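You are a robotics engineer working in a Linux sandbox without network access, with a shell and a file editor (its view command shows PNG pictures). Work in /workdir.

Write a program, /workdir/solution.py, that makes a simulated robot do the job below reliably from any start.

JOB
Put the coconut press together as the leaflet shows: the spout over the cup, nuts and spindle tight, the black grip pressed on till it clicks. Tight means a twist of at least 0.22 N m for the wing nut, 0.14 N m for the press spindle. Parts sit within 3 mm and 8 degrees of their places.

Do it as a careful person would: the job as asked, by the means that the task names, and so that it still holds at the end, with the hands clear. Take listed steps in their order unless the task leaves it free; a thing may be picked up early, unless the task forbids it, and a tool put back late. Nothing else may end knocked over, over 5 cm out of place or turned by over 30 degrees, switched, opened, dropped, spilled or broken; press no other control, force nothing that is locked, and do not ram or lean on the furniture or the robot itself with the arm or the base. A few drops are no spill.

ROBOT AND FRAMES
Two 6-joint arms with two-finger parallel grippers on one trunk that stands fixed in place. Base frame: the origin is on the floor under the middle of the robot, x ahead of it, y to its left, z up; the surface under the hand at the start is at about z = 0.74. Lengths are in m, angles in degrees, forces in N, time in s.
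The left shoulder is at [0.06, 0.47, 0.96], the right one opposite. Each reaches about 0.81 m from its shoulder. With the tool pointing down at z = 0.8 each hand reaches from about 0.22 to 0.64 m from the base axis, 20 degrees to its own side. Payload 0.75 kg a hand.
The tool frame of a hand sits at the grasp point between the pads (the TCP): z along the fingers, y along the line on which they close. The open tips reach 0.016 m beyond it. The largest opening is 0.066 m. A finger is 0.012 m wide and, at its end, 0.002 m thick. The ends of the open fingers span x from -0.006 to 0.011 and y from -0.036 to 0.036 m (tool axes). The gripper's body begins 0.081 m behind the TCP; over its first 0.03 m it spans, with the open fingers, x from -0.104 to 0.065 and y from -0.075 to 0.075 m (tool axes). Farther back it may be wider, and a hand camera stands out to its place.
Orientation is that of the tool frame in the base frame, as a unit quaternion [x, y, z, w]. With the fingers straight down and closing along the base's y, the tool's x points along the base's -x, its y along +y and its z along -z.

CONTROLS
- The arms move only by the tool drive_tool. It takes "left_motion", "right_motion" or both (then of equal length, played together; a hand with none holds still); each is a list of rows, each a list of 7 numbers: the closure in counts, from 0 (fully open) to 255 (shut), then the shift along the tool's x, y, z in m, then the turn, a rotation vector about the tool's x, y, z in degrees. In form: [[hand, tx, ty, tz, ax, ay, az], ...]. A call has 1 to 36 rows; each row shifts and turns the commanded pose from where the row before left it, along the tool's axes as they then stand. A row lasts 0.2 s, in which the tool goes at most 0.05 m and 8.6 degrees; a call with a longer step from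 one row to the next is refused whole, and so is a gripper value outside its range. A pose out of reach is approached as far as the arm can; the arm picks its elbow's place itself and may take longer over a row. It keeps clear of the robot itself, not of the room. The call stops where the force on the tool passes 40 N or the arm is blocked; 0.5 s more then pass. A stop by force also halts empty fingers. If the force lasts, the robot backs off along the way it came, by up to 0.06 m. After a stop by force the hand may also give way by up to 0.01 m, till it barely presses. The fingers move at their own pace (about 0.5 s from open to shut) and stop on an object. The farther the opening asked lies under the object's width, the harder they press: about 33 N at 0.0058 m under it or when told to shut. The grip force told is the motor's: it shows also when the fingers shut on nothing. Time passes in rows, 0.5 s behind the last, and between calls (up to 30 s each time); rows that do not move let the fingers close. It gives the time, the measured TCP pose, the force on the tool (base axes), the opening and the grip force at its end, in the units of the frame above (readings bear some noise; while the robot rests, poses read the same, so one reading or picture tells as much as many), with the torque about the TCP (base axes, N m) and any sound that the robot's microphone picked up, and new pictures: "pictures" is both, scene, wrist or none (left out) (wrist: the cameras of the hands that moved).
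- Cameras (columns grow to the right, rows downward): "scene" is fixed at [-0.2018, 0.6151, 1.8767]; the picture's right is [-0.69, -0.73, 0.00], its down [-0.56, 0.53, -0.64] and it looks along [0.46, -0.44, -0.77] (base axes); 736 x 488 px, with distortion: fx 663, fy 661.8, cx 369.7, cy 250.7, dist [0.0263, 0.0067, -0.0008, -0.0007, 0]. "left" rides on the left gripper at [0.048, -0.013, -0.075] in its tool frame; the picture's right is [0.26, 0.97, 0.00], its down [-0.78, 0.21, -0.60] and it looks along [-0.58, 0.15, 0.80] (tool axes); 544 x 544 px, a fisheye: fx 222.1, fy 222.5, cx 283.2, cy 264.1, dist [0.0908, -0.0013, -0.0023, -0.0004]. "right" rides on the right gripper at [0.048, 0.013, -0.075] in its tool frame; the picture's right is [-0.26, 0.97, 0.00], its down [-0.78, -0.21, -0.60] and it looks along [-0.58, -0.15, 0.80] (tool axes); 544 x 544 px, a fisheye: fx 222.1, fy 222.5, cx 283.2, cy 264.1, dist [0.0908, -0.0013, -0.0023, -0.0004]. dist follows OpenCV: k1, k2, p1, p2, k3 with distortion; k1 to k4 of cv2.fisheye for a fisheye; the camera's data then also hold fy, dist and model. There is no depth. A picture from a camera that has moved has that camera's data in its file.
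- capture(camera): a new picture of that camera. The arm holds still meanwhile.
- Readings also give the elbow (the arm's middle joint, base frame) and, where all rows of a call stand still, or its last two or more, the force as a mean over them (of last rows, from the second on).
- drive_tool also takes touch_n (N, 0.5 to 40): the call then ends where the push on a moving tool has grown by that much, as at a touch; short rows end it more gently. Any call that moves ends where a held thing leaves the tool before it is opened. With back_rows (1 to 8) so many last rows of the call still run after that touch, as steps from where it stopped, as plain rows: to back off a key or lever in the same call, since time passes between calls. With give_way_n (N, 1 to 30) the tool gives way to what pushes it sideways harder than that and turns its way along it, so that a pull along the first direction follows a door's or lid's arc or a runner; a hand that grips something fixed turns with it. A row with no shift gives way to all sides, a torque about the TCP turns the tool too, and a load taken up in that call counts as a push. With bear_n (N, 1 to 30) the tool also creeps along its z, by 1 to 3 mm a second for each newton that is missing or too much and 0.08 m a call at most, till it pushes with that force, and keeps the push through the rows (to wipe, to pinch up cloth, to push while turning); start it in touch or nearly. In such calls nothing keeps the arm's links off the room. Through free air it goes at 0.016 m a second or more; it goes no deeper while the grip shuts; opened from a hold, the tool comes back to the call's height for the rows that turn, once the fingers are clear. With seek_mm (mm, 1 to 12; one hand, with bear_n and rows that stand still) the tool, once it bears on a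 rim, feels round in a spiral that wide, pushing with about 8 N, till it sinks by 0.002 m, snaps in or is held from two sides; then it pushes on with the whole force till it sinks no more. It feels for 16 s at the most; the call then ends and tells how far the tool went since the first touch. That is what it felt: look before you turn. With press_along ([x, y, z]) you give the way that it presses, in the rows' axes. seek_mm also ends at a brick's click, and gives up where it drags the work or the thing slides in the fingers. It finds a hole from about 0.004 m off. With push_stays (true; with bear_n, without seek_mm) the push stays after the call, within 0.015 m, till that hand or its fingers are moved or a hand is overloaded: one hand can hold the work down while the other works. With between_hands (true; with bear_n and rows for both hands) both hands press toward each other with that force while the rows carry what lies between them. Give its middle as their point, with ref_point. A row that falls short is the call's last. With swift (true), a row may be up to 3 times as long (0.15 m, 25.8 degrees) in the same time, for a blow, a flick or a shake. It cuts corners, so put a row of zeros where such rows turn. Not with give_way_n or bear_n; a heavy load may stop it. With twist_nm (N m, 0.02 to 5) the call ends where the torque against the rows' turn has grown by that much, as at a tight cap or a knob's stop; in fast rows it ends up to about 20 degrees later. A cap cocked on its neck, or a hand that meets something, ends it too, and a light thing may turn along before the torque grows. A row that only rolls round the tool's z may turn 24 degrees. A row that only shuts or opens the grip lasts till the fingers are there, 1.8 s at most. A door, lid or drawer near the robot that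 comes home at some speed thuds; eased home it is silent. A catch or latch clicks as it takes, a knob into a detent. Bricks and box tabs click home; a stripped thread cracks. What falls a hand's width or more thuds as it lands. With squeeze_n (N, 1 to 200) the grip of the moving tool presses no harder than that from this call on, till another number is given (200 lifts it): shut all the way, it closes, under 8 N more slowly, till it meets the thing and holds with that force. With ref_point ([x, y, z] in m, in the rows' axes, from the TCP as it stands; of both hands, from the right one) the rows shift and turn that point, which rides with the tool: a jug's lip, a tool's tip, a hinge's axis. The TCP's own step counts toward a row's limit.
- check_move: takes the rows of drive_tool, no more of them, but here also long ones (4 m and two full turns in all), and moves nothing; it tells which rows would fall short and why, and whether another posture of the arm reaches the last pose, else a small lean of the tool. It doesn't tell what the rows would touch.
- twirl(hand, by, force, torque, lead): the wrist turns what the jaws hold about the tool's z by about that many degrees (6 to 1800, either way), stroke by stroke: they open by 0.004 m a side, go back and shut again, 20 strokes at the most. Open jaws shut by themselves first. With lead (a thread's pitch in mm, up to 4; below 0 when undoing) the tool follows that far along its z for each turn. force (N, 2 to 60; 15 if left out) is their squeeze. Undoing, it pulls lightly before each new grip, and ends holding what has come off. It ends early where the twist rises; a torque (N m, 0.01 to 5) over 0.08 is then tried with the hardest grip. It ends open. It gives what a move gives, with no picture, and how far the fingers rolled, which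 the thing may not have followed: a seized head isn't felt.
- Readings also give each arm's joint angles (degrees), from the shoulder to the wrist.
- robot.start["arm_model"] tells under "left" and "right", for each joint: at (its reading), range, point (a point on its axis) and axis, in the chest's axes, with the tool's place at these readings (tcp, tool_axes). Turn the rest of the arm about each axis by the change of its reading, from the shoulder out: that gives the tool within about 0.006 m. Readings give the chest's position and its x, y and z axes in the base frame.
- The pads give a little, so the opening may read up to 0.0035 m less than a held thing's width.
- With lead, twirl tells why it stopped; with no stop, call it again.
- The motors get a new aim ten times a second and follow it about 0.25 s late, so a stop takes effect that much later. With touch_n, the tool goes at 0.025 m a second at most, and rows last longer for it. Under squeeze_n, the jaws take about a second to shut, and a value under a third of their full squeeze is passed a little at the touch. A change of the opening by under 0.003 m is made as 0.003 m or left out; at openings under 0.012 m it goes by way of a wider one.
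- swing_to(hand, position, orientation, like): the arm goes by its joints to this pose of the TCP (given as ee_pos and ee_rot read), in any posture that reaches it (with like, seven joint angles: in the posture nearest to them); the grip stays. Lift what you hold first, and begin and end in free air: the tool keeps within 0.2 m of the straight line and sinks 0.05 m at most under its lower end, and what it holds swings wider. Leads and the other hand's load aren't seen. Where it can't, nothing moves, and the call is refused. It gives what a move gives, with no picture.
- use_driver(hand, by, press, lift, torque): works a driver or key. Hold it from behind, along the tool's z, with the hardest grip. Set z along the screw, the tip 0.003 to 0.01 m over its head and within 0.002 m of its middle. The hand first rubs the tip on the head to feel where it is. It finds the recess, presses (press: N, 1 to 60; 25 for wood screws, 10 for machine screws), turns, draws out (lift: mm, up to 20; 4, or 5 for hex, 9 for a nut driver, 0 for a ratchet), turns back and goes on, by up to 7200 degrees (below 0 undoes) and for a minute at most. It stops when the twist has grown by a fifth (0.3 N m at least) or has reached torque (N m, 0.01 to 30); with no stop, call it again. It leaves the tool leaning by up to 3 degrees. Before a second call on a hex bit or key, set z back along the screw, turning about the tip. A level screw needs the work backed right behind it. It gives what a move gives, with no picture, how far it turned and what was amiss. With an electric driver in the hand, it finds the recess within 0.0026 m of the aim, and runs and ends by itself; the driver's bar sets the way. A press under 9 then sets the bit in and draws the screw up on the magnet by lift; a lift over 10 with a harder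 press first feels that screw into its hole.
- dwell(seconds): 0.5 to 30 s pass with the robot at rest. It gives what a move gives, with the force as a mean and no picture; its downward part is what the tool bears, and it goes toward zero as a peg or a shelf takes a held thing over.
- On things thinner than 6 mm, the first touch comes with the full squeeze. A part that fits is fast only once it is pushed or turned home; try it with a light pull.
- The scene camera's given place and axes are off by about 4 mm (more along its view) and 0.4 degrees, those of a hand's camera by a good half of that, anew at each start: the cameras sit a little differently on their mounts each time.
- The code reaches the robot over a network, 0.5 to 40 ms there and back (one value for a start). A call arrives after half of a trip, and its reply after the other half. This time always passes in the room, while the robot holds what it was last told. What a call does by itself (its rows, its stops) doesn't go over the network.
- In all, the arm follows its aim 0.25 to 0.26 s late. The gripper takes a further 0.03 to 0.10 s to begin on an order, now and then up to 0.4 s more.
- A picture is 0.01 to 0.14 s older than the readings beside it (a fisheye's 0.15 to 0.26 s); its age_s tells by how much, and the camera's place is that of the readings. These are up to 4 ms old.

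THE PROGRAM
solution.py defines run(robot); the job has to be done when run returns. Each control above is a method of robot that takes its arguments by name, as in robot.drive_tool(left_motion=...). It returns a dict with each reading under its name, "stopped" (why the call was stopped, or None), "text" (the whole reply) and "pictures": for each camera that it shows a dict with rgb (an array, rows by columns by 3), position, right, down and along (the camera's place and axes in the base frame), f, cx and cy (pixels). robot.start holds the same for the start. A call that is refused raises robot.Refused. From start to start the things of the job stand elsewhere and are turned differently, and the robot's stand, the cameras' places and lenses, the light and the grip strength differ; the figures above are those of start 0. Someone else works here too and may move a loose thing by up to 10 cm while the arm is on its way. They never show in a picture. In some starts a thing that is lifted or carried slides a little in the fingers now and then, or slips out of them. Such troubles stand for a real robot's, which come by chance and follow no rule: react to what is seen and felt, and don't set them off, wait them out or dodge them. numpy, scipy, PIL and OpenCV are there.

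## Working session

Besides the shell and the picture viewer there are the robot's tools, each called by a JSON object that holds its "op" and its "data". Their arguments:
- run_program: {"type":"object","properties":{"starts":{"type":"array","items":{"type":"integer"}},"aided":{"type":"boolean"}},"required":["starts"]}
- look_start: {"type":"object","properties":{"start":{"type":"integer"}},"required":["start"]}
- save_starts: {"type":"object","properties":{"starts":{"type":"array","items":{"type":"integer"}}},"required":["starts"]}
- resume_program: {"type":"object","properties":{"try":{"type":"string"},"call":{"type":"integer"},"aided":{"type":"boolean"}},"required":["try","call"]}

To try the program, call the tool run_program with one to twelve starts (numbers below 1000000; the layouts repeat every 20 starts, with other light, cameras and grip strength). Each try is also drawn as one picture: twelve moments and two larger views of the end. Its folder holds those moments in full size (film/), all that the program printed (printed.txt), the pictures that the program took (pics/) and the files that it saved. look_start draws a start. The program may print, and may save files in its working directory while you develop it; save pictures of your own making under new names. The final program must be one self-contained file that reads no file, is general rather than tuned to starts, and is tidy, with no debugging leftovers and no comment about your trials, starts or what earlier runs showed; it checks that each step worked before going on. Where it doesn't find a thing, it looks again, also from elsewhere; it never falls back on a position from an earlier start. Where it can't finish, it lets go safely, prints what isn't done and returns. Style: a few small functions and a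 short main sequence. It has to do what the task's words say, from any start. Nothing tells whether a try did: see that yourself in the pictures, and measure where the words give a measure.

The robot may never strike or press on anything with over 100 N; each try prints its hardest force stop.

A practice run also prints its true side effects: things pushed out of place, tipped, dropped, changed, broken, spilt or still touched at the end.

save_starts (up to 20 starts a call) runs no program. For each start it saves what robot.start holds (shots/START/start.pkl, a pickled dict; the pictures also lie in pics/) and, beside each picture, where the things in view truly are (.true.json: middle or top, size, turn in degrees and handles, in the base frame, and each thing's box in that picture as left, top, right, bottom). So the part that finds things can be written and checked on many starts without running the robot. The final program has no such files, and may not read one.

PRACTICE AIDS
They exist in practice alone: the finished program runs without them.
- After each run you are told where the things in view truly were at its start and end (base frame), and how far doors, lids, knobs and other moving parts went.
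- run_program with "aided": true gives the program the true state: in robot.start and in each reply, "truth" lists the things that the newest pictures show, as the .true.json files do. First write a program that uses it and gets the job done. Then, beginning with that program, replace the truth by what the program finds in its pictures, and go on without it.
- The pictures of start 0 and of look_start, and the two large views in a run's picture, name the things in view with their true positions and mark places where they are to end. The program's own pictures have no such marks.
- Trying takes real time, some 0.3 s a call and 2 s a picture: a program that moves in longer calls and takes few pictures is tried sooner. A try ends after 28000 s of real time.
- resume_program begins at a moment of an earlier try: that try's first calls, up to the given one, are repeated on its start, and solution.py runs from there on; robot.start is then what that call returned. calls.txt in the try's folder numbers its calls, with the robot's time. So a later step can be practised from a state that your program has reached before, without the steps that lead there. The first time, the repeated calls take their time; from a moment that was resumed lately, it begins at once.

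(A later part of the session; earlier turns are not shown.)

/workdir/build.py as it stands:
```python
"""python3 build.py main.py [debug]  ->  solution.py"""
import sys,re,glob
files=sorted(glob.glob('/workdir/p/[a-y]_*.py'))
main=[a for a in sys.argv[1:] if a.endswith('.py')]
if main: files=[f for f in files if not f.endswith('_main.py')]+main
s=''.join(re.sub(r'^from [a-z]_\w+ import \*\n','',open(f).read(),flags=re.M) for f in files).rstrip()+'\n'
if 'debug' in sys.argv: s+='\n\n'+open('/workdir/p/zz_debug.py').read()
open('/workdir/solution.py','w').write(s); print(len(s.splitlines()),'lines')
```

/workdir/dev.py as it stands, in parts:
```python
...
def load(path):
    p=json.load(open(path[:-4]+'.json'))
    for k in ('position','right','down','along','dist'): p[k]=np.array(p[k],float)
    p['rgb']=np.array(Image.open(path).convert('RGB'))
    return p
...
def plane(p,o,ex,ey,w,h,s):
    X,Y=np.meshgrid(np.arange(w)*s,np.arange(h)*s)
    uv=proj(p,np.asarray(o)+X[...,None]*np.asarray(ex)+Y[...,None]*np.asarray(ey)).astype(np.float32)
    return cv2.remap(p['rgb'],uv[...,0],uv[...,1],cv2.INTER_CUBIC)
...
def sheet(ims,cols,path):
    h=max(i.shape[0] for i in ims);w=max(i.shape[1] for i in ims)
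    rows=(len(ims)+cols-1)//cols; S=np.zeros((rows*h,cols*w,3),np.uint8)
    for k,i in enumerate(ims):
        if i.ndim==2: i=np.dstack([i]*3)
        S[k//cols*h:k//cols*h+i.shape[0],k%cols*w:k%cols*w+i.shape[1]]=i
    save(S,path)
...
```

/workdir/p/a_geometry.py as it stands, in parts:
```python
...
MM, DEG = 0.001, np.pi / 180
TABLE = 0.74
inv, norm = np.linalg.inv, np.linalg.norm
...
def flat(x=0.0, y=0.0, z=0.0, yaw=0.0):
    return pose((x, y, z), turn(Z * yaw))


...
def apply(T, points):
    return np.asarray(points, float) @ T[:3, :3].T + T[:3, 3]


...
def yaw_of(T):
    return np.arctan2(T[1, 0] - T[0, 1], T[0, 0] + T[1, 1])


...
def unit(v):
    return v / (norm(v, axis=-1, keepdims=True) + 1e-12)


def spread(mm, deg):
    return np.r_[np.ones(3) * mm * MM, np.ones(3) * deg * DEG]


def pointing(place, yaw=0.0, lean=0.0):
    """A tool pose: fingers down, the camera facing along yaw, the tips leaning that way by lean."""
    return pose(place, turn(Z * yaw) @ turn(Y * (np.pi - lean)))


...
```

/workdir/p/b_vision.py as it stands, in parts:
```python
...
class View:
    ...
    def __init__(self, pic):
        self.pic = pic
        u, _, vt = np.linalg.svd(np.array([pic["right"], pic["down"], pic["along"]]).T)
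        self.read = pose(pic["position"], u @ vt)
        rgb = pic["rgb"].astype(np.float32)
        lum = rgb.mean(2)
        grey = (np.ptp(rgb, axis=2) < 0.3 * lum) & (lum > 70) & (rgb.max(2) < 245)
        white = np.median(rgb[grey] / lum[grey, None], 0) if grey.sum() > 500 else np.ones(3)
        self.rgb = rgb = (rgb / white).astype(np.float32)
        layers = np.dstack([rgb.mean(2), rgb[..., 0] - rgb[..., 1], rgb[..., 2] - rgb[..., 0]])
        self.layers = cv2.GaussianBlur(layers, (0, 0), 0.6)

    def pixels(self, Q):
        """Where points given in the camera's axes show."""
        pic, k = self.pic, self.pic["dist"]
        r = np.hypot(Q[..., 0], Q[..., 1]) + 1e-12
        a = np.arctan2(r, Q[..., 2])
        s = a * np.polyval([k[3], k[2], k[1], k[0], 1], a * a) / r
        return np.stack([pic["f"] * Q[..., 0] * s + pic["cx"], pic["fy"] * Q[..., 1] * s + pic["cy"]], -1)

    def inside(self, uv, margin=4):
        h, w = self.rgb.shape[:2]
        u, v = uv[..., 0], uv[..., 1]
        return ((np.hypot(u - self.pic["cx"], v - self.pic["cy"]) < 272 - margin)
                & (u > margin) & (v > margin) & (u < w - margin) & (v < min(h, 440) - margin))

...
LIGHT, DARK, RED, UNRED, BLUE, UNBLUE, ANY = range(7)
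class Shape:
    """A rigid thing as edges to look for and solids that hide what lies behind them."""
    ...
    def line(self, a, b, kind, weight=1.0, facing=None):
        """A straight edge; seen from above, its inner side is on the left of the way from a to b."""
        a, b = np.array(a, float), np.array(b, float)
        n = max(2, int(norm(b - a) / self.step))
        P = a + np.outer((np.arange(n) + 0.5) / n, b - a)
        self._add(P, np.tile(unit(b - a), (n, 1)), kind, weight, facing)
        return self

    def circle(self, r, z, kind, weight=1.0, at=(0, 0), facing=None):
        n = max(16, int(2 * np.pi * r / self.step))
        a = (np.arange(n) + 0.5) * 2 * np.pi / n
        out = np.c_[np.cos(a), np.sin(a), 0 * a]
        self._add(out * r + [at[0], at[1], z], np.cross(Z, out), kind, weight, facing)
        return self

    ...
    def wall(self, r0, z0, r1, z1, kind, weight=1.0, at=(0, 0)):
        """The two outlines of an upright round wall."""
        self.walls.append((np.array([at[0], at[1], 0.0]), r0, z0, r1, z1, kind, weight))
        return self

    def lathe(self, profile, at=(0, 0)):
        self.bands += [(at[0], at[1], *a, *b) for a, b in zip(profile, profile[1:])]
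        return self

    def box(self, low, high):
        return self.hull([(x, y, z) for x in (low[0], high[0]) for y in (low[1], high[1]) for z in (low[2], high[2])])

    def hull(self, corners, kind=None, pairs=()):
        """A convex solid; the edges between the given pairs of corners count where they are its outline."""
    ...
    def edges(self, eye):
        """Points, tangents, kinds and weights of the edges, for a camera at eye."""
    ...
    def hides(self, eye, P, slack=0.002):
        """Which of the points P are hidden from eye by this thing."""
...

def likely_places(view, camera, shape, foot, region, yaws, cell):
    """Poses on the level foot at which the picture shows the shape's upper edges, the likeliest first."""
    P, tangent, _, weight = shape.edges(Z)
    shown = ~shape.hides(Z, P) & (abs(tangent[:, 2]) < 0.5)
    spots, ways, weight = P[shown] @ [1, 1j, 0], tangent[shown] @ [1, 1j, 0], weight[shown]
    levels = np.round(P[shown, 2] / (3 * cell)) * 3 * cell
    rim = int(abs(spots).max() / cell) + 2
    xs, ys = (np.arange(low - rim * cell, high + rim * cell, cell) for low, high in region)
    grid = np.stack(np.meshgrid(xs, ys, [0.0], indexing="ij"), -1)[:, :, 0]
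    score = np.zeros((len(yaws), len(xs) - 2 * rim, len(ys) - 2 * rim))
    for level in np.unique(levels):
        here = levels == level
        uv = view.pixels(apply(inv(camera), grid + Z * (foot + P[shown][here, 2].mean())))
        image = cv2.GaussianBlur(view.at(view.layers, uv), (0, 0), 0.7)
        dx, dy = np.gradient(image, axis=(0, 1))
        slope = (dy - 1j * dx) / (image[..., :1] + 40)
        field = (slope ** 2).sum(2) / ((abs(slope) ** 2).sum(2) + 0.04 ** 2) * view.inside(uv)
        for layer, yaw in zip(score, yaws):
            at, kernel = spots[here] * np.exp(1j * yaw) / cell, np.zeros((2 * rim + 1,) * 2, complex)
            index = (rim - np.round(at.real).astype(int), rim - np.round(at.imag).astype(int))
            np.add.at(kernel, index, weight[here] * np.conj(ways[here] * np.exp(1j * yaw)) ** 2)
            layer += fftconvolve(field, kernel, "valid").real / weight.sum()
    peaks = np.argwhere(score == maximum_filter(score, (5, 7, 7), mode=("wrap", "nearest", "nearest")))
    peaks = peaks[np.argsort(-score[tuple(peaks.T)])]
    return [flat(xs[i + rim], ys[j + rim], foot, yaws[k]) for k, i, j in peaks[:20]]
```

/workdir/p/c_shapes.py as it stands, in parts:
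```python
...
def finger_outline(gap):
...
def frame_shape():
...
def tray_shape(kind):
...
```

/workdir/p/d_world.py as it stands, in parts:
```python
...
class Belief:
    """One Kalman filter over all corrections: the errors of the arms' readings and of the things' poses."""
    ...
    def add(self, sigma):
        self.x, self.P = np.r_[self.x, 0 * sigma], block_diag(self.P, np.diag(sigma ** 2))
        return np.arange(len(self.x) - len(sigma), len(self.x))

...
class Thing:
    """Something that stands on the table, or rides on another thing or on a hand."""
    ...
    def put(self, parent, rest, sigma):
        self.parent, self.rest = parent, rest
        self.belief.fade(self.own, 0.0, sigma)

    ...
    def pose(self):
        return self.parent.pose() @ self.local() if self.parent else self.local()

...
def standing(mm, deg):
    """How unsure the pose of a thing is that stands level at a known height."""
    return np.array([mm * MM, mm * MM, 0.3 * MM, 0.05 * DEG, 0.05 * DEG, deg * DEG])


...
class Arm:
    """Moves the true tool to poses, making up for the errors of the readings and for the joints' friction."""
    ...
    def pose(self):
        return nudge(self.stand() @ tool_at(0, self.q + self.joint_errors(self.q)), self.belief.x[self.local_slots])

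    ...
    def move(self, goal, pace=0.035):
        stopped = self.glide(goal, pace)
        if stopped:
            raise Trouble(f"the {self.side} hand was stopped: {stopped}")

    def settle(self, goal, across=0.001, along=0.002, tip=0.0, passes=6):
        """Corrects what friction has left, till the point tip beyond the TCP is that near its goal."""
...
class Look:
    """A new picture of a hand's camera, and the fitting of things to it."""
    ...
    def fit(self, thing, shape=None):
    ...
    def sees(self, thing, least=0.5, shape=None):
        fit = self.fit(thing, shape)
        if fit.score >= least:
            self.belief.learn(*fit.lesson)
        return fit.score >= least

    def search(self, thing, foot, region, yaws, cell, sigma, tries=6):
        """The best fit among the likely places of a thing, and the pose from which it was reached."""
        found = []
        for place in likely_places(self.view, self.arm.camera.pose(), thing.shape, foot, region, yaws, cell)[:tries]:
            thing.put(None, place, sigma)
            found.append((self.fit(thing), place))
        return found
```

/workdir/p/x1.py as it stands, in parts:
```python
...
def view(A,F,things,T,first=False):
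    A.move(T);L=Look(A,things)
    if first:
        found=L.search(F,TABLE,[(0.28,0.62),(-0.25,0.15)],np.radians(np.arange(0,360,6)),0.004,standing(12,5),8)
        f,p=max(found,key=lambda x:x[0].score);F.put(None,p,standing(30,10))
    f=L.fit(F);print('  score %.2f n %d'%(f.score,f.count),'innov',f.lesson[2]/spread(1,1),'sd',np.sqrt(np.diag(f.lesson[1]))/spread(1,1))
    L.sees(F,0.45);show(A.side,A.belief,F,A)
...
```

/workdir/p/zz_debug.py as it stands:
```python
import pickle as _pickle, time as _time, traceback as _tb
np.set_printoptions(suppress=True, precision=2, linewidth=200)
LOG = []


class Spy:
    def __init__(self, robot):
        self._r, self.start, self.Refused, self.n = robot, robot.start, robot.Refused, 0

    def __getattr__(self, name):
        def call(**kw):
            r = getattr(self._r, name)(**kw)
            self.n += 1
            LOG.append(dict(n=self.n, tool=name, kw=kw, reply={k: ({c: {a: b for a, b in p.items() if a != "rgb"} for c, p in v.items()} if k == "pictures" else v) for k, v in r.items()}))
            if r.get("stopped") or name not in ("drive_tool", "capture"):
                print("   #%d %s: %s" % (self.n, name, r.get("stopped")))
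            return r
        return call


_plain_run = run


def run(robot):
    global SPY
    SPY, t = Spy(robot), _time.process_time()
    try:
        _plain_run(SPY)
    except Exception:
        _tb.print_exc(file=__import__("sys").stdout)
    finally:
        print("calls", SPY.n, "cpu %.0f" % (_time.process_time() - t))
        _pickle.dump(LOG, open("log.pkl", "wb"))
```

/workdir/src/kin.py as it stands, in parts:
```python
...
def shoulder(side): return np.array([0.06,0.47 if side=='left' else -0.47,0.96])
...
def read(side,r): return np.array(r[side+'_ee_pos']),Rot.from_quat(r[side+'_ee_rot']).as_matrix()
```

View /workdir/runs/005_start0/film.png

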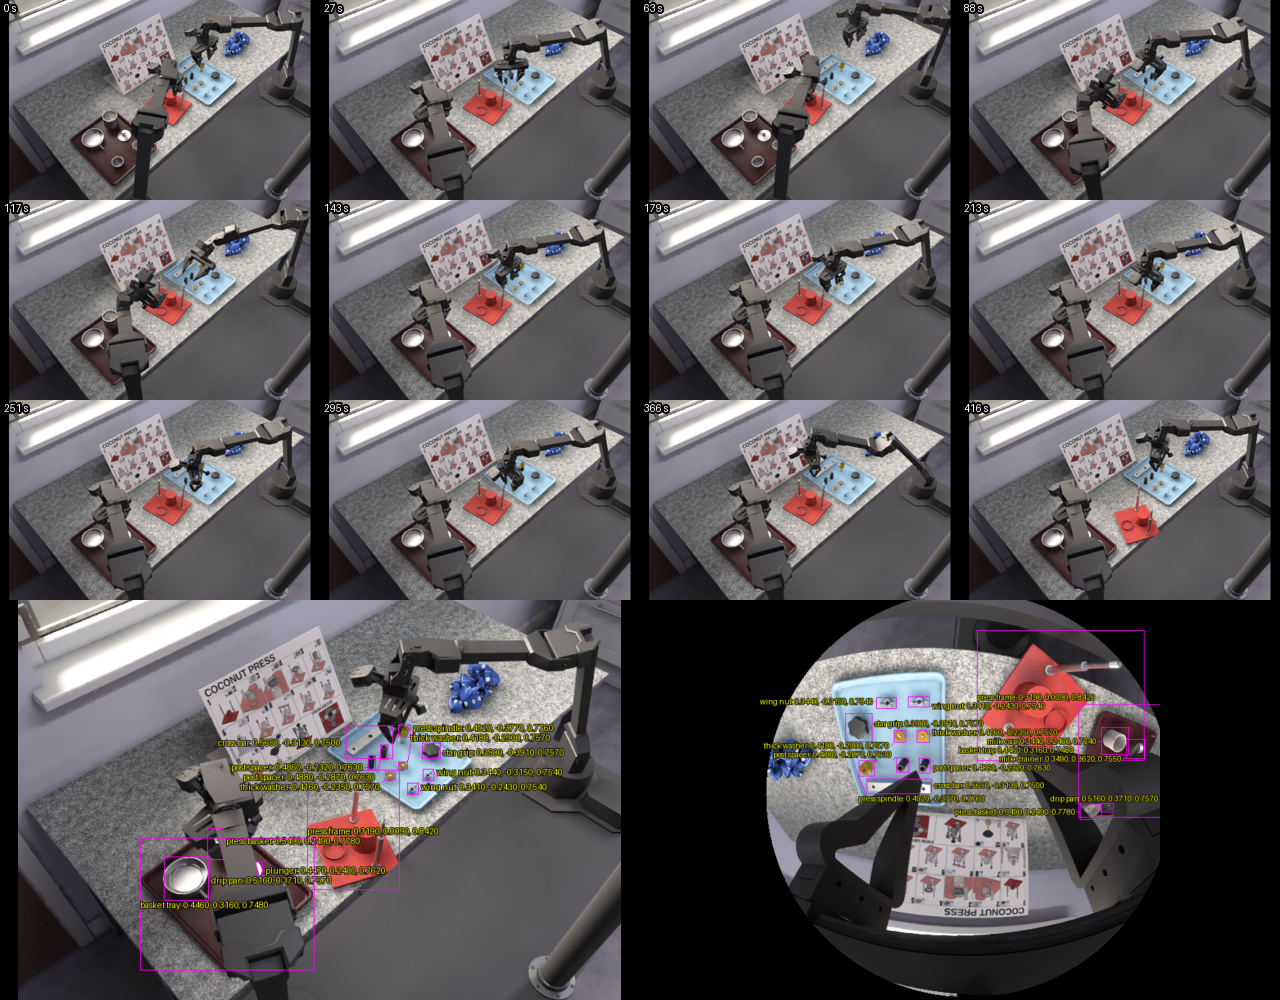

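```bash
cd /workdir && python3 - <<'E'
from dev import *
L=pickle.load(open('runs/005_start0/log.pkl','rb'))
rel=[e['rel'] for e in L if 'rel' in e]
ims=[]
for f,T in zip(['038','041','045','049','053'],rel):
    p=load(f'runs/005_start0/pics/{f}_left.png')
    p['position']=np.linalg.inv(T)[:3,3];M=np.linalg.inv(T)[:3,:3];p['right'],p['down'],p['along']=M.T
    p['rgb']=(255*(p['rgb']/255.)**0.6).astype(np.uint8)
    e=p['position'];print(e.round(3))
    k=np.argmax(abs(e[:2]))
    if abs(e[2])>0.12: im=plane(p,[-0.13,-0.13,-0.09],[1,0,0],[0,1,0],520,520,0.0005)
    elif k==1: im=plane(p,[-0.13,0,-0.23],[1,0,0],[0,0,1],520,520,0.0005)
    else: im=plane(p,[0,-0.13,-0.23],[0,1,0],[0,0,1],520,520,0.0005)
    for x in range(20,520,40):
        for y in range(20,520,40): cv2.circle(im,(x,y),1,(255,255,0),-1)
    ims.append(im)
ims.append(p['rgb'][:520,:520])
sheet(ims,3,'tmp/a.png')
E
```

```text
[ 0.015  0.289 -0.041]
[-0.286  0.016 -0.039]
[ 0.291 -0.018 -0.044]
[-0.191  0.216 -0.047]
[-0.177  0.015  0.231]
```

View /workdir/tmp/a.png

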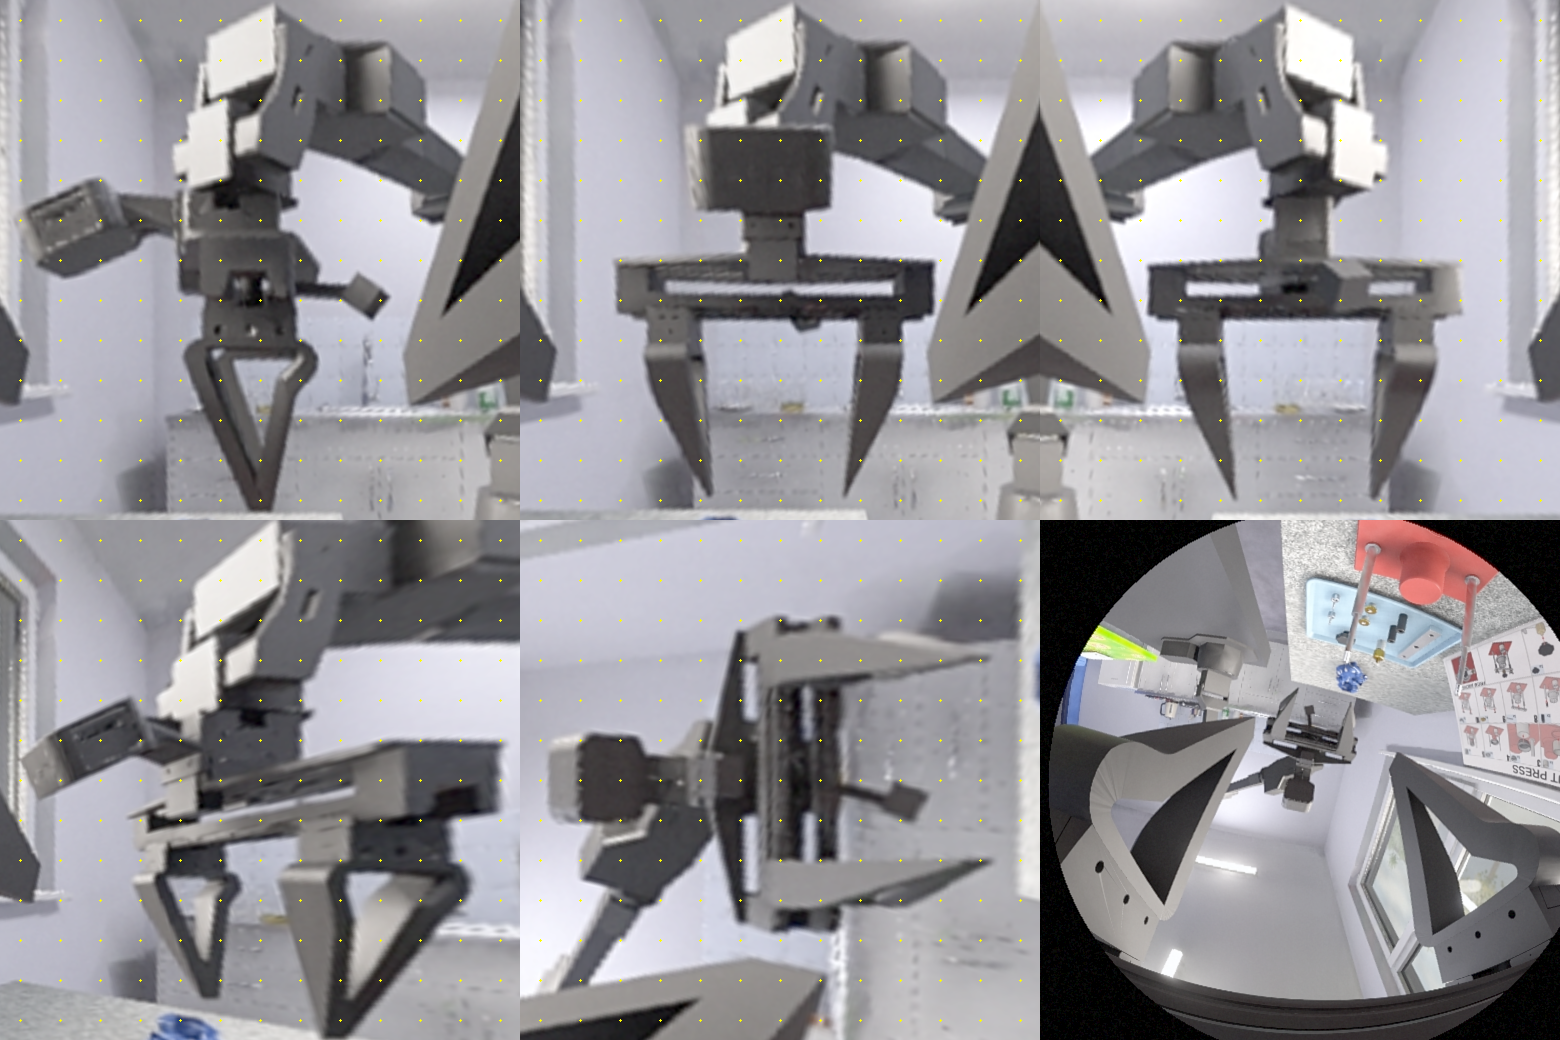

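```bash
cd /workdir
sed -i 's/rgb\[..., 2\] - rgb\[..., 0\]\])/rgb[..., 2] - rgb[..., 1]])/' p/b_vision.py && grep -n "layers = np" p/b_vision.py
cat >> p/c_shapes.py <<'E'
def vessel(outer, inner, height, floor, step):
    shape = Shape(step).circle(outer, height, LIGHT).circle(inner, height, DARK).circle(inner, floor, ANY, 0.5)
    shape.wall(outer, 0, outer, height, ANY, 0.7).circle(outer, 0.0005, ANY, 0.7)
    return shape.lathe([(outer, 0), (outer, height), (inner, height), (inner, floor), (0, floor)])


def strainer_shape():
    shape = Shape(0.002).circle(0.0266, 0.024, LIGHT).circle(0.0243, 0.024, DARK)
    shape.circle(0.0194, 0.0156, DARK).circle(0.0194, 0.003, LIGHT, 0.5)
    return shape.lathe(MM * np.array([(21, 0), (21, 15), (26.6, 24), (24.3, 24), (19.4, 15.6), (19.4, 3), (0, 3)]))


def pan_shape():
    shape = Shape(0.003).circle(0.052, 0.028, LIGHT).circle(0.0497, 0.028, DARK)
    shape.circle(0.0383, 0.0127, ANY, 0.5).circle(0.0515, 0.0103, ANY, 0.5)
    spout = np.linspace((0, -0.053, 0.0146), (0, -0.075, 0.0118), 12)
    shape.tubes += [(spout, np.tile(-Y * side, (12, 1)), 0.0035, ANY, 1.5) for side in (1, -1)]
    shape.line((-0.0025, -0.0766, 0.0138), (0.0025, -0.0766, 0.0138), ANY)
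    return shape.lathe(MM * np.array([(0, 10.3), (51.5, 10.3), (52, 28), (49.7, 28), (49.5, 12.3), (0, 12.3)]))


def plunger_shape():
    shape = Shape(0.002).circle(0.032, 0.006, LIGHT).circle(0.0085, 0.038, ANY).circle(0.0085, 0.006, ANY)
    shape.wall(0.0085, 0.006, 0.0085, 0.038, ANY)
    return shape.lathe(MM * np.array([(32, 0), (32, 6), (8.5, 6), (8.5, 38), (0, 38)]))


def spacer_shape():
    shape = Shape(0.0015).circle(0.0093, 0.04, ANY).circle(0.0046, 0.0394, DARK).circle(0.0093, 0, DARK)
    shape.wall(0.0093, 0, 0.0093, 0.04, DARK)
    return shape.lathe(MM * np.array([(9.3, 0), (9.3, 40), (6, 40), (4.6, 39.4)]))


def bar_shape():
    shape = Shape(0.003)
    corners = np.array([[-1, -1], [1, -1], [1, 1], [-1, 1], [-1, -1]]) * [0.094, 0.015]
    for a, b in zip(corners, corners[1:]):
        shape.line([*a, 0.014], [*b, 0.014], ANY)
    shape.step = 0.0015
    for x, radius in ((-0.075, 0.00465), (0, 0.0065), (0.075, 0.00465)):
        shape.circle(radius, 0.014, DARK, at=(x, 0))
    shape.step = 0.003
    return shape.box((-0.094, -0.015, 0), (0.094, 0.015, 0.014))


def washer_shape():
    shape = Shape(0.0015).circle(0.0125, 0.004, UNBLUE, facing=-1).circle(0.0125, 0, UNBLUE, facing=1)
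    shape.circle(0.0044, 0.004, BLUE, facing=-1)
    return shape.lathe([(0.0125, 0), (0.0125, 0.004), (0.0044, 0.004)])


def nut_shape():
    shape = Shape(0.001).circle(0.0083, 0.0117, LIGHT).circle(0.0044, 0.0117, DARK)
    for side in (1, -1):
        crest = [(6.2, -1.7, 11.7), (10.5, -1.7, 21.7), (19.4, -1.7, 22), (19.4, 1.7, 22), (10.5, 1.7, 21.7), (6.2, 1.7, 11.7)]
        keel = [(8, 1.7, 2), (8, -1.7, 2), (19.4, 1.7, 14), (19.4, -1.7, 14)]
        corners = MM * np.array(crest + keel) * [side, side, 1]
        for a, b in zip(corners[:5], corners[1:6]):
            shape.line(a, b, ANY)
        shape.hull(corners)
    return shape.lathe([(0.009, 0), (0.0083, 0.0117), (0.0044, 0.0117)])


def spindle_shape():
    shape = Shape(0.0015).circle(0.0146, 0.047, UNBLUE, facing=-1).circle(0.0146, 0.028, UNBLUE, facing=1)
    shape.circle(0.0034, 0.06, ANY).circle(0.0048, 0.0493, ANY).circle(0.0132, 0.0493, ANY, 0.5, facing=1)
    shape.wall(0.0146, 0.028, 0.0146, 0.047, UNBLUE).wall(0.0048, 0.0493, 0.0048, 0.058, ANY)
    return shape.lathe(MM * np.array([(14.6, 28), (14.6, 47), (13.2, 49.3), (4.8, 49.3), (4.8, 58.5), (3.4, 60), (0, 60)]))


def star_shape():
    def outline(a, z):
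        radius = 0.0246 - 0.0019 * np.cos(6 * a)
        return np.c_[radius * np.cos(a), radius * np.sin(a), z + 0 * a]

    shape, a = Shape(0.002), (np.arange(78) + 0.5) / 78 * 2 * np.pi
    for z, facing in ((0.0265, -1), (0.0158, 1)):
        shape.fixed.append((outline(a, z), unit(outline(a + 1e-4, z) - outline(a, z)), DARK, 1, facing))
    return shape.lathe(MM * np.array([(10, 0), (10, 16), (20, 16), (20, 26.5), (0, 26.5)]))


E
cat > tmp/s1.py <<'E'
import sys,time; sys.path.insert(0,'p')
from d_world import *
import pickle,json
np.set_printoptions(suppress=True,precision=2,linewidth=220)
class Fake:
    def __init__(s,n): s.start=pickle.load(open(f'shots/{n}/start.pkl','rb'))
    def drive_tool(s,**k): return s.start
K={'post spacer':(spacer_shape(),.743,0),'cross bar':(bar_shape(),.743,180),'thick washer':(washer_shape(),.755,0),'wing nut':(nut_shape(),.743,180),'press spindle':(spindle_shape(),.746,0),'star grip':(star_shape(),.743,60),'fittings tray':(tray_shape(BLUE),.74,180)}
for n in range(int(sys.argv[1]),20,2):
    R=Fake(n);tr=json.load(open(f'shots/{n}/pics/000_right.true.json'))['things'];t={x['name']:x for x in json.load(open(f'shots/{n}/pics/000_scene.true.json'))['things']}['press frame']
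    B=Belief();A=Arm(R,'right',B);F=Thing(B,'frame',frame_shape())
    L=Look(A,[F]);L.sees(A,0.4,finger_outline(A.gap))
    F.put(None,flat(*t['centre'][:2],TABLE,t['yaw']*DEG),standing(1,.5));L.sees(F,0.3)
    print('start',n)
    for name,(sh,foot,per) in K.items():
        t0=time.time();T=Thing(B,name,sh);tray='tray' in name
        yaws=np.radians(np.arange(0,per,3 if name in('cross bar','fittings tray') else 10)) if per else [0.]
        found=L.search(T,foot,[(0.25,0.62),(-0.58,-0.14)],yaws,0.004 if tray else 0.0015,standing(2,4),3 if tray else 8)
        true=[x['centre'][:2] for x in tr if x['name']==name]
        print('  ',name[-8:].ljust(8),len(true),' '.join('%s%.2f/%-3d'%('*' if any(norm(p[:2,3]-c)<0.012 for c in true) else ' ',f.score,f.count) for f,p in found),round(time.time()-t0,1))
E
(python3 - 0 < tmp/s1.py > tmp/o0 & python3 - 1 < tmp/s1.py > tmp/o1; wait; cat tmp/o0; head -40 tmp/o1)
```

```text
16:        layers = np.dstack([rgb.mean(2), rgb[..., 0] - rgb[..., 1], rgb[..., 2] - rgb[..., 1]])
start 0
   t spacer 2  0.24/30   0.27/31  *0.60/29  *0.59/29   0.26/30   0.26/29   0.32/25   0.23/27  0.5
   ross bar 1 *0.75/100  0.49/101 *0.54/92   0.00/0    0.49/103  0.00/0    0.67/62   0.00/0   1.0
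   k washer 2 *0.67/19  *0.58/18   0.11/16   0.08/17   0.08/17   0.07/16   0.21/11   0.06/13  0.4
   wing nut 2  0.27/24   0.26/22   0.28/22   0.28/24   0.25/22   0.31/20   0.23/15   0.28/20  0.8
    spindle 1  0.19/38   0.22/39   0.20/36   0.19/39   0.15/30   0.15/26   0.31/10   0.21/30  0.7
   tar grip 1 *0.78/29   0.19/3    0.12/17   0.32/20   0.23/30   0.23/32   0.22/30   0.24/31  0.5
   ngs tray 1 *0.27/186  0.11/195  0.16/181 0.4
start 2
   t spacer 2  0.31/29   0.39/29  *0.79/29  *0.79/28   0.26/27   0.45/28   0.38/31   0.27/29  0.5
   ross bar 1 *0.89/107  0.55/109 *0.55/108  0.64/77   0.56/105  0.56/106  0.58/79   0.56/86  1.1
   k washer 2 *0.85/20  *0.85/20   0.41/16   0.14/18   0.13/18   0.04/21   0.06/22   0.05/15  0.4
   wing nut 2 *0.90/28   0.25/22   0.23/23   0.31/24   0.26/25   0.25/25   0.30/24  *0.90/29  0.7
    spindle 1 *0.54/34   0.24/35   0.23/35   0.16/35   0.22/34   0.22/37   0.17/34   0.22/21  0.7
   tar grip 1 *0.85/32   0.40/30   0.26/34   0.27/33   0.27/35   0.28/36   0.26/35   0.00/0   0.5
   ngs tray 1 *0.43/194  0.19/207  0.20/206 0.5
start 4
   t spacer 2  0.30/26  *0.64/25   0.28/27  *0.66/26   0.33/26   0.31/25   0.32/19   0.33/24  0.5
   ross bar 1 *0.73/92   0.00/0    0.00/0    0.00/0    0.00/0    0.00/0    0.51/88   0.47/93  0.7
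   k washer 2 *0.79/16  *0.83/17   0.42/13   0.11/14   0.09/15   0.14/15   0.13/15   0.62/4   0.4
   wing nut 2  0.32/21   0.31/21   0.28/20   0.28/20   0.26/20   0.26/19   0.39/16   0.57/8   0.7
    spindle 1 *0.72/26  *0.71/26   0.24/33   0.23/33   0.23/22   0.23/33   0.20/31   0.27/7   0.7
   tar grip 1 *0.88/27   0.55/15   0.31/19   0.40/20   0.54/2    0.32/28   0.17/23   0.23/34  0.5
   ngs tray 1 *0.34/183  0.12/199  0.01/128 0.6
start 6
   t spacer 2  0.31/26   0.30/24   0.36/24   0.20/25  *0.54/24  *0.52/24   0.24/23   0.33/25  0.5
   ross bar 1 *0.65/82   0.41/126  0.20/10   0.40/123  0.32/113  0.00/0    0.44/125  0.00/0   0.9
   k washer 2 *0.81/16  *0.79/15   0.03/14   0.03/14   0.07/14   0.03/14   0.00/7    0.48/9   0.3
   wing nut 2  0.24/20   0.25/19   0.24/20   0.24/19   0.23/20   0.22/20   0.21/20   0.29/19  0.9
    spindle 1  0.25/30   0.23/30   0.16/29   0.16/29  *0.20/19   0.19/30   0.21/25   0.20/32  0.6
   tar grip 1 *0.83/25   0.14/15   0.21/32   0.19/28   0.24/32   0.22/30   0.20/30   0.09/31  0.5
   ngs tray 0  0.24/171  0.11/182  0.18/168 0.5
start 8
   t spacer 2  0.34/33   0.23/34  *0.85/30  *0.85/31   0.43/31   0.33/30   0.32/36   0.27/31  0.6
   ross bar 1 *0.87/88   0.50/113  0.50/112  0.54/107  0.53/99   0.59/83   0.45/114  0.28/37  1.2
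   k washer 2 *0.88/21  *0.82/21   0.13/19   0.13/18   0.32/18   0.11/24   0.29/18   0.13/22  0.4
   wing nut 2 *0.86/32  *0.88/30   0.29/25   0.27/26   0.26/26   0.23/24   0.31/24   0.20/24  0.8
    spindle 1 *0.47/37   0.23/39   0.24/41   0.19/38   0.20/38   0.05/29   0.10/34   0.21/43  0.6
   tar grip 1 *0.90/37   0.45/30   0.41/33   0.17/31   0.37/33   0.22/32   0.23/23   0.18/33  0.5
   ngs tray 1 *0.40/202  0.24/175  0.21/207 0.5
start 10
   t spacer 2  0.35/25   0.30/25  *0.66/24  *0.63/23   0.29/22   0.48/22   0.26/24   0.26/24  0.3
   ross bar 1 *0.85/72   0.54/80   0.79/42   0.54/83   0.51/85   0.63/63   0.00/0    0.00/0   1.1
   k washer 2 *0.81/14  *0.81/15   0.10/13   0.21/9    0.11/13   0.15/12   0.14/13   0.09/17  0.4
   wing nut 2  0.38/16   0.33/18   0.32/18   0.35/18   0.35/18   0.31/17   0.32/19  *0.70/23  0.7
    spindle 1  0.23/31   0.26/30   0.23/14   0.26/33   0.21/32   0.27/13   0.08/21   0.26/23  0.5
   tar grip 1 *0.86/24   0.44/11   0.49/13   0.16/14   0.18/29   0.23/27   0.00/0    0.16/20  0.4
   ngs tray 1 *0.39/153  0.24/154  0.13/170 0.4
start 12
   t spacer 2  0.28/31   0.26/31  *0.72/30  *0.72/29   0.27/30   0.35/28   0.24/30   0.25/27  0.6
   ross bar 1 *0.77/99   0.00/0    0.00/0    0.00/0    0.61/72   0.55/99   0.51/101  0.53/101 1.0
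   k washer 2 *0.83/19  *0.79/19   0.52/14   0.11/16   0.12/16   0.11/17   0.08/22   0.11/16  0.4
   wing nut 2 *0.74/30   0.26/22   0.30/22   0.29/20   0.29/22   0.34/22   0.32/22  *0.65/29  0.7
    spindle 1 *0.76/28   0.22/39   0.23/39   0.08/34   0.17/26   0.10/26   0.22/41   0.16/27  0.6
   tar grip 1 *0.88/23   0.49/19   0.32/15   0.33/19   0.00/0    0.27/34   0.13/25   0.19/25  0.5
   ngs tray 1 *0.38/186  0.14/201  0.22/185 0.5
start 14
   t spacer 2  0.29/32   0.27/32  *0.64/30  *0.63/29   0.29/30   0.30/30   0.36/28   0.31/27  0.6
   ross bar 1 *0.67/106  0.00/0    0.00/0    0.37/5    0.42/107  0.47/106  0.45/107  0.23/61  1.2
   k washer 2 *0.80/20  *0.79/20   0.48/16   0.07/17   0.15/14   0.09/17   0.06/15   0.08/14  0.2
   wing nut 2  0.27/24   0.29/23   0.27/24   0.28/24   0.23/22   0.25/22   0.44/18   0.38/18  1.0
    spindle 1 *0.63/32   0.62/32   0.26/39   0.21/40   0.23/40   0.20/37   0.23/31   0.21/26  0.6
   tar grip 1 *0.72/33   0.36/23   0.00/0    0.34/23   0.20/36   0.31/34   0.26/39   0.27/39  0.4
   ngs tray 1 *0.31/194  0.18/198  0.03/173 0.5
start 16
   t spacer 2 *0.59/25  *0.58/25   0.28/25   0.38/23   0.25/25   0.33/22   0.24/26   0.41/21  0.5
   ross bar 1 *0.48/76   0.74/5    0.00/0    0.00/0    0.00/0    0.00/0    0.00/0    0.00/0   0.9
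   k washer 2 *0.55/16   0.21/10   0.02/14   0.00/14  *0.47/15   0.02/14   0.01/13   0.01/18  0.4
   wing nut 2  0.30/18   0.30/19   0.29/19   0.31/18   0.27/14   0.31/18   0.26/20   0.29/15  0.9
    spindle 1  0.26/34   0.20/20   0.18/32   0.17/21   0.23/34   0.24/20   0.14/29   0.17/31  0.6
   tar grip 1 *0.83/25   0.18/15   0.30/17   0.32/26   0.37/17   0.20/29   0.45/18   0.00/0   0.2
   ngs tray 1 *0.20/165  0.03/136  0.06/183 0.4
start 18
   t spacer 2  0.24/34   0.26/33  *0.68/31  *0.68/31   0.32/32   0.30/32   0.37/31   0.34/30  0.5
   ross bar 1  0.00/0   *0.53/84   0.00/0    0.00/0    0.00/0    0.18/68   0.20/57   0.21/57  1.2
   k washer 2 *0.82/22  *0.70/21   0.48/17   0.05/19   0.04/18   0.16/14   0.06/26   0.05/19  0.5
   wing nut 2  0.24/26   0.24/26   0.23/27   0.23/27   0.16/25   0.19/28   0.16/22   0.18/27  0.8
    spindle 1  0.20/40  *0.57/33  *0.60/33   0.24/41   0.15/40   0.17/39   0.21/44   0.10/42  0.5
   tar grip 1 *0.86/34   0.19/25   0.30/7    0.00/0    0.14/18   0.16/22   0.12/29   0.22/34  0.2
   ngs tray 1 *0.15/203  0.06/213  0.10/208 0.3
start 1
   t spacer 2  0.28/29   0.33/25  *0.63/28  *0.60/28   0.23/25   0.31/28  *0.25/28   0.31/31  0.4
   ross bar 1 *0.74/105  0.45/106  0.39/105 *0.45/107  0.48/108  0.48/105  0.39/106  0.44/108 1.1
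   k washer 2 *0.69/19  *0.77/20   0.39/17   0.05/17   0.00/10   0.11/17   0.04/19   0.05/20  0.4
   wing nut 2  0.21/24   0.21/24   0.16/22   0.19/22   0.13/24   0.17/24   0.20/24   0.22/22  0.7
    spindle 1 *0.33/32   0.24/31   0.23/35   0.17/34   0.14/33   0.13/29   0.20/35   0.21/37  0.7
   tar grip 1 *0.92/32   0.27/28   0.23/29   0.30/30   0.23/21   0.00/0    0.27/25   0.19/29  0.4
   ngs tray 1 *0.15/205  0.11/207  0.06/221 0.5
start 3
   t spacer 2 *0.55/25   0.23/25   0.25/25  *0.54/25   0.37/22   0.29/23   0.37/24   0.33/25  0.5
   ross bar 1 *0.51/86   0.00/0    0.00/0    0.00/0    0.00/0    0.00/0    0.00/0    0.00/0   0.8
   k washer 2 *0.38/16   0.02/14   0.00/14   0.17/12  *0.41/15   0.01/14   0.01/13   0.30/10  0.4
   wing nut 2  0.31/19   0.31/19   0.30/19   0.31/19   0.53/3    0.25/17   0.30/17   0.26/18  0.9
    spindle 1  0.48/24   0.27/16   0.23/21   0.12/32   0.20/32  *0.49/24   0.22/20   0.18/32  0.7
   tar grip 1 *0.72/25   0.35/18   0.00/0    0.64/8    0.24/24   0.09/19   0.24/13   0.14/36  0.4
   ngs tray 1  0.15/173  0.02/182  0.06/190 0.4
start 5
   t spacer 2 *0.62/25  *0.62/24   0.38/26   0.25/26   0.28/25   0.29/25   0.37/23   0.23/23  0.6
   ross bar 1 *0.67/86   0.38/95   0.43/136  0.35/93   0.42/137  0.38/97   0.47/80   0.38/118 1.2
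   k washer 2 *0.80/15  *0.79/16   0.53/12   0.00/10   0.02/13   0.04/14   0.01/14   0.03/14  0.4
   wing nut 2  0.29/19   0.29/19   0.30/18   0.33/18   0.40/17   0.33/17   0.26/19  *0.57/25  0.7
    spindle 1 *0.67/23   0.22/31   0.24/32  *0.63/24   0.27/33   0.24/34   0.14/32   0.21/25  0.6
   tar grip 1 *0.76/25   0.22/27   0.20/21   0.08/19   0.16/32   0.21/21   0.33/14   0.17/21  0.4
   ngs tray 0  0.16/177  0.05/177  0.12/189 0.4
start 7
   t spacer 2  0.30/26   0.30/26  *0.64/24  *0.65/24   0.32/25   0.27/25   0.22/23   0.40/23  0.6
   ross bar 1 *0.63/82   0.00/0    0.00/0    0.00/0    0.00/0    0.00/0    0.61/51   0.64/5   0.8
   k washer 2 *0.74/16  *0.72/15   0.14/13   0.09/13   0.07/14   0.10/14   0.07/17   0.00/12  0.4
   wing nut 2  0.27/19   0.24/19   0.26/18   0.26/18   0.29/19   0.34/17   0.26/11  *0.44/23  0.7
    spindle 1  0.26/32   0.23/31   0.23/34   0.17/17   0.17/32   0.14/23   0.12/28   0.11/29  0.7
   tar grip 1 *0.88/24   0.11/15   0.24/34   0.24/25   0.19/19   0.00/0    0.47/5    0.15/30  0.4
   ngs tray 0  0.27/164  0.21/162  0.14/180 0.5
start 9
   t spacer 2 *0.60/23  *0.60/23   0.25/23   0.27/23   0.32/21   0.38/7    0.27/18   0.36/22  0.5
   ross bar 1  0.00/0    0.00/0    0.28/47   0.00/0    0.00/0    0.24/50   0.00/0    0.00/0   0.8
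   k washer 2  0.21/8   *0.63/13  *0.51/14   0.01/13   0.40/11   0.00/12   0.03/12   0.01/12  0.3
   wing nut 2  0.34/17   0.34/17   0.37/16   0.35/16   0.23/14   0.36/14   0.88/1    0.24/14  0.7
    spindle 1 *0.61/17   0.19/27   0.30/18   0.21/30   0.32/11   0.20/24   0.17/24   0.18/25  0.6
   tar grip 1  0.44/10   0.00/0    0.22/15   0.14/21   0.16/22   0.14/29   0.33/13   0.26/12  0.5
   ngs tray 1  0.14/144  0.05/157  0.06/142 0.5
```

```bash
cd /workdir && python3 - <<'E'
s=open('p/b_vision.py').read()
i=s.index('def likely_places')
s=s[:i]+'''def likely_places(view, camera, shape, foot, region, yaws, cell):
    """Scores and poses, the best first, at which the picture shows the upper edges of a shape standing at foot."""
    P, tangent, kind, weight = shape.edges(Z)
    shown = ~shape.hides(Z, P) & (abs(tangent[:, 2]) < 0.5)
    P, kind, weight = P[shown], kind[shown], weight[shown] / weight[shown].sum()
    spots, inward, levels = P @ [1, 1j, 0] / cell, tangent[shown] @ [1j, -1, 0], np.round(P[:, 2] / (3 * cell))
    rim = int(abs(spots).max()) + 2
    xs, ys = (np.arange(low - rim * cell, high + rim * cell, cell) for low, high in region)
    grid = np.stack(np.meshgrid(xs, ys, [foot], indexing="ij"), -1)[:, :, 0]
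    score = np.zeros((len(yaws), len(xs) - 2 * rim, len(ys) - 2 * rim))
    for level, sort in set(zip(levels, kind)):
        here = (levels == level) & (kind == sort)
        uv = view.pixels(apply(inv(camera), grid + Z * P[here, 2].mean()))
        image = cv2.GaussianBlur(view.at(view.layers, uv), (0, 0), 0.7)
        dx, dy = np.gradient(image, axis=(0, 1))
        slope = (dx + 1j * dy) / (image[..., :1] + 40) * view.inside(uv)[..., None]
        if sort == ANY:
            power, field = 2, (slope ** 2).sum(2) / ((abs(slope) ** 2).sum(2) + 0.03 ** 2)
        else:
            power, field = 1, (-1) ** sort * slope[..., sort // 2] / np.hypot(abs(slope[..., sort // 2]), 0.03)
        for layer, spin in zip(score, np.exp(1j * np.array(yaws))):
            at, kernel = np.round(spots[here] * spin), np.zeros((2 * rim + 1,) * 2, complex)
            index = rim - at.real.astype(int), rim - at.imag.astype(int)
            np.add.at(kernel, index, weight[here] * np.conj(inward[here] * spin) ** power)
            layer += fftconvolve(field, kernel, "valid").real
    peaks = np.argwhere(score == maximum_filter(score, (5, 7, 7), mode=("wrap", "nearest", "nearest")))
    peaks = peaks[np.argsort(-score[tuple(peaks.T)])]
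    return [(score[k, i, j], flat(xs[i + rim], ys[j + rim], foot, yaws[k])) for k, i, j in peaks[:20]]


'''
open('p/b_vision.py','w').write(s)
s=open('p/d_world.py').read()
s=s.replace("for place in likely_places","for _, place in likely_places")
open('p/d_world.py','w').write(s)
E
cat > p/x2.py <<'E'
def run(robot):
    B=Belief();L,R=Arm(robot,'left',B),Arm(robot,'right',B);F=Thing(B,'frame',frame_shape());things=[F]
    for A in (L,R):
        p=A.pose()[:3,3];d=p[:2]-A.shoulder[:2];d*=min(1,0.5/norm(d))
        A.move(pointing([*(A.shoulder[:2]+d),1.03]))
    L.move(pointing([0.42,0.30,1.03]))
    for A,s in ((R,-1),(L,1)):
        for x,y,z,yaw in ((0.41,0.14,1.03,-15),(0.38,0.10,1.0,-110),(0.46,0.31,1.03,0),(0.42,0.31,0.92,0),(0.53,0.31,0.92,0)):
            A.move(pointing([x,s*y-0.02,z],s*yaw*DEG));K=Look(A,things)
            if y==0.14: print(K.sees(A,0.4,finger_outline(A.gap)),B.x[A.camera.own]/spread(1,1))
            if F.rest is None:
                found=K.search(F,TABLE,[(0.28,0.62),(-0.25,0.15)],np.radians(np.arange(0,360,6)),0.004,standing(12,5),8)
                print(np.array([f.score for f,p in found]))
                f,p=max(found,key=lambda x:x[0].score);F.put(None,p,standing(30,10))
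            f=K.fit(F);print(A.side,'score %.2f n %d'%(f.score,f.count),'innov',f.lesson[2]/spread(1,1),'sd',np.sqrt(np.diag(f.lesson[1]))/spread(1,1))
            K.sees(F,0.4)
            LOG[-1]['state']=(B.x.copy(),B.P.copy(),F.rest)
        A.move(pointing([0.42,s*0.33,1.0]))
    T=F.pose();print('frame',T[:2,3]*1e3,round(yaw_of(T)/DEG,2),[B.x[A.joint_slots]/DEG for A in (L,R)])
E
python3 build.py p/x2.py debug
```

```text
803 lines
```

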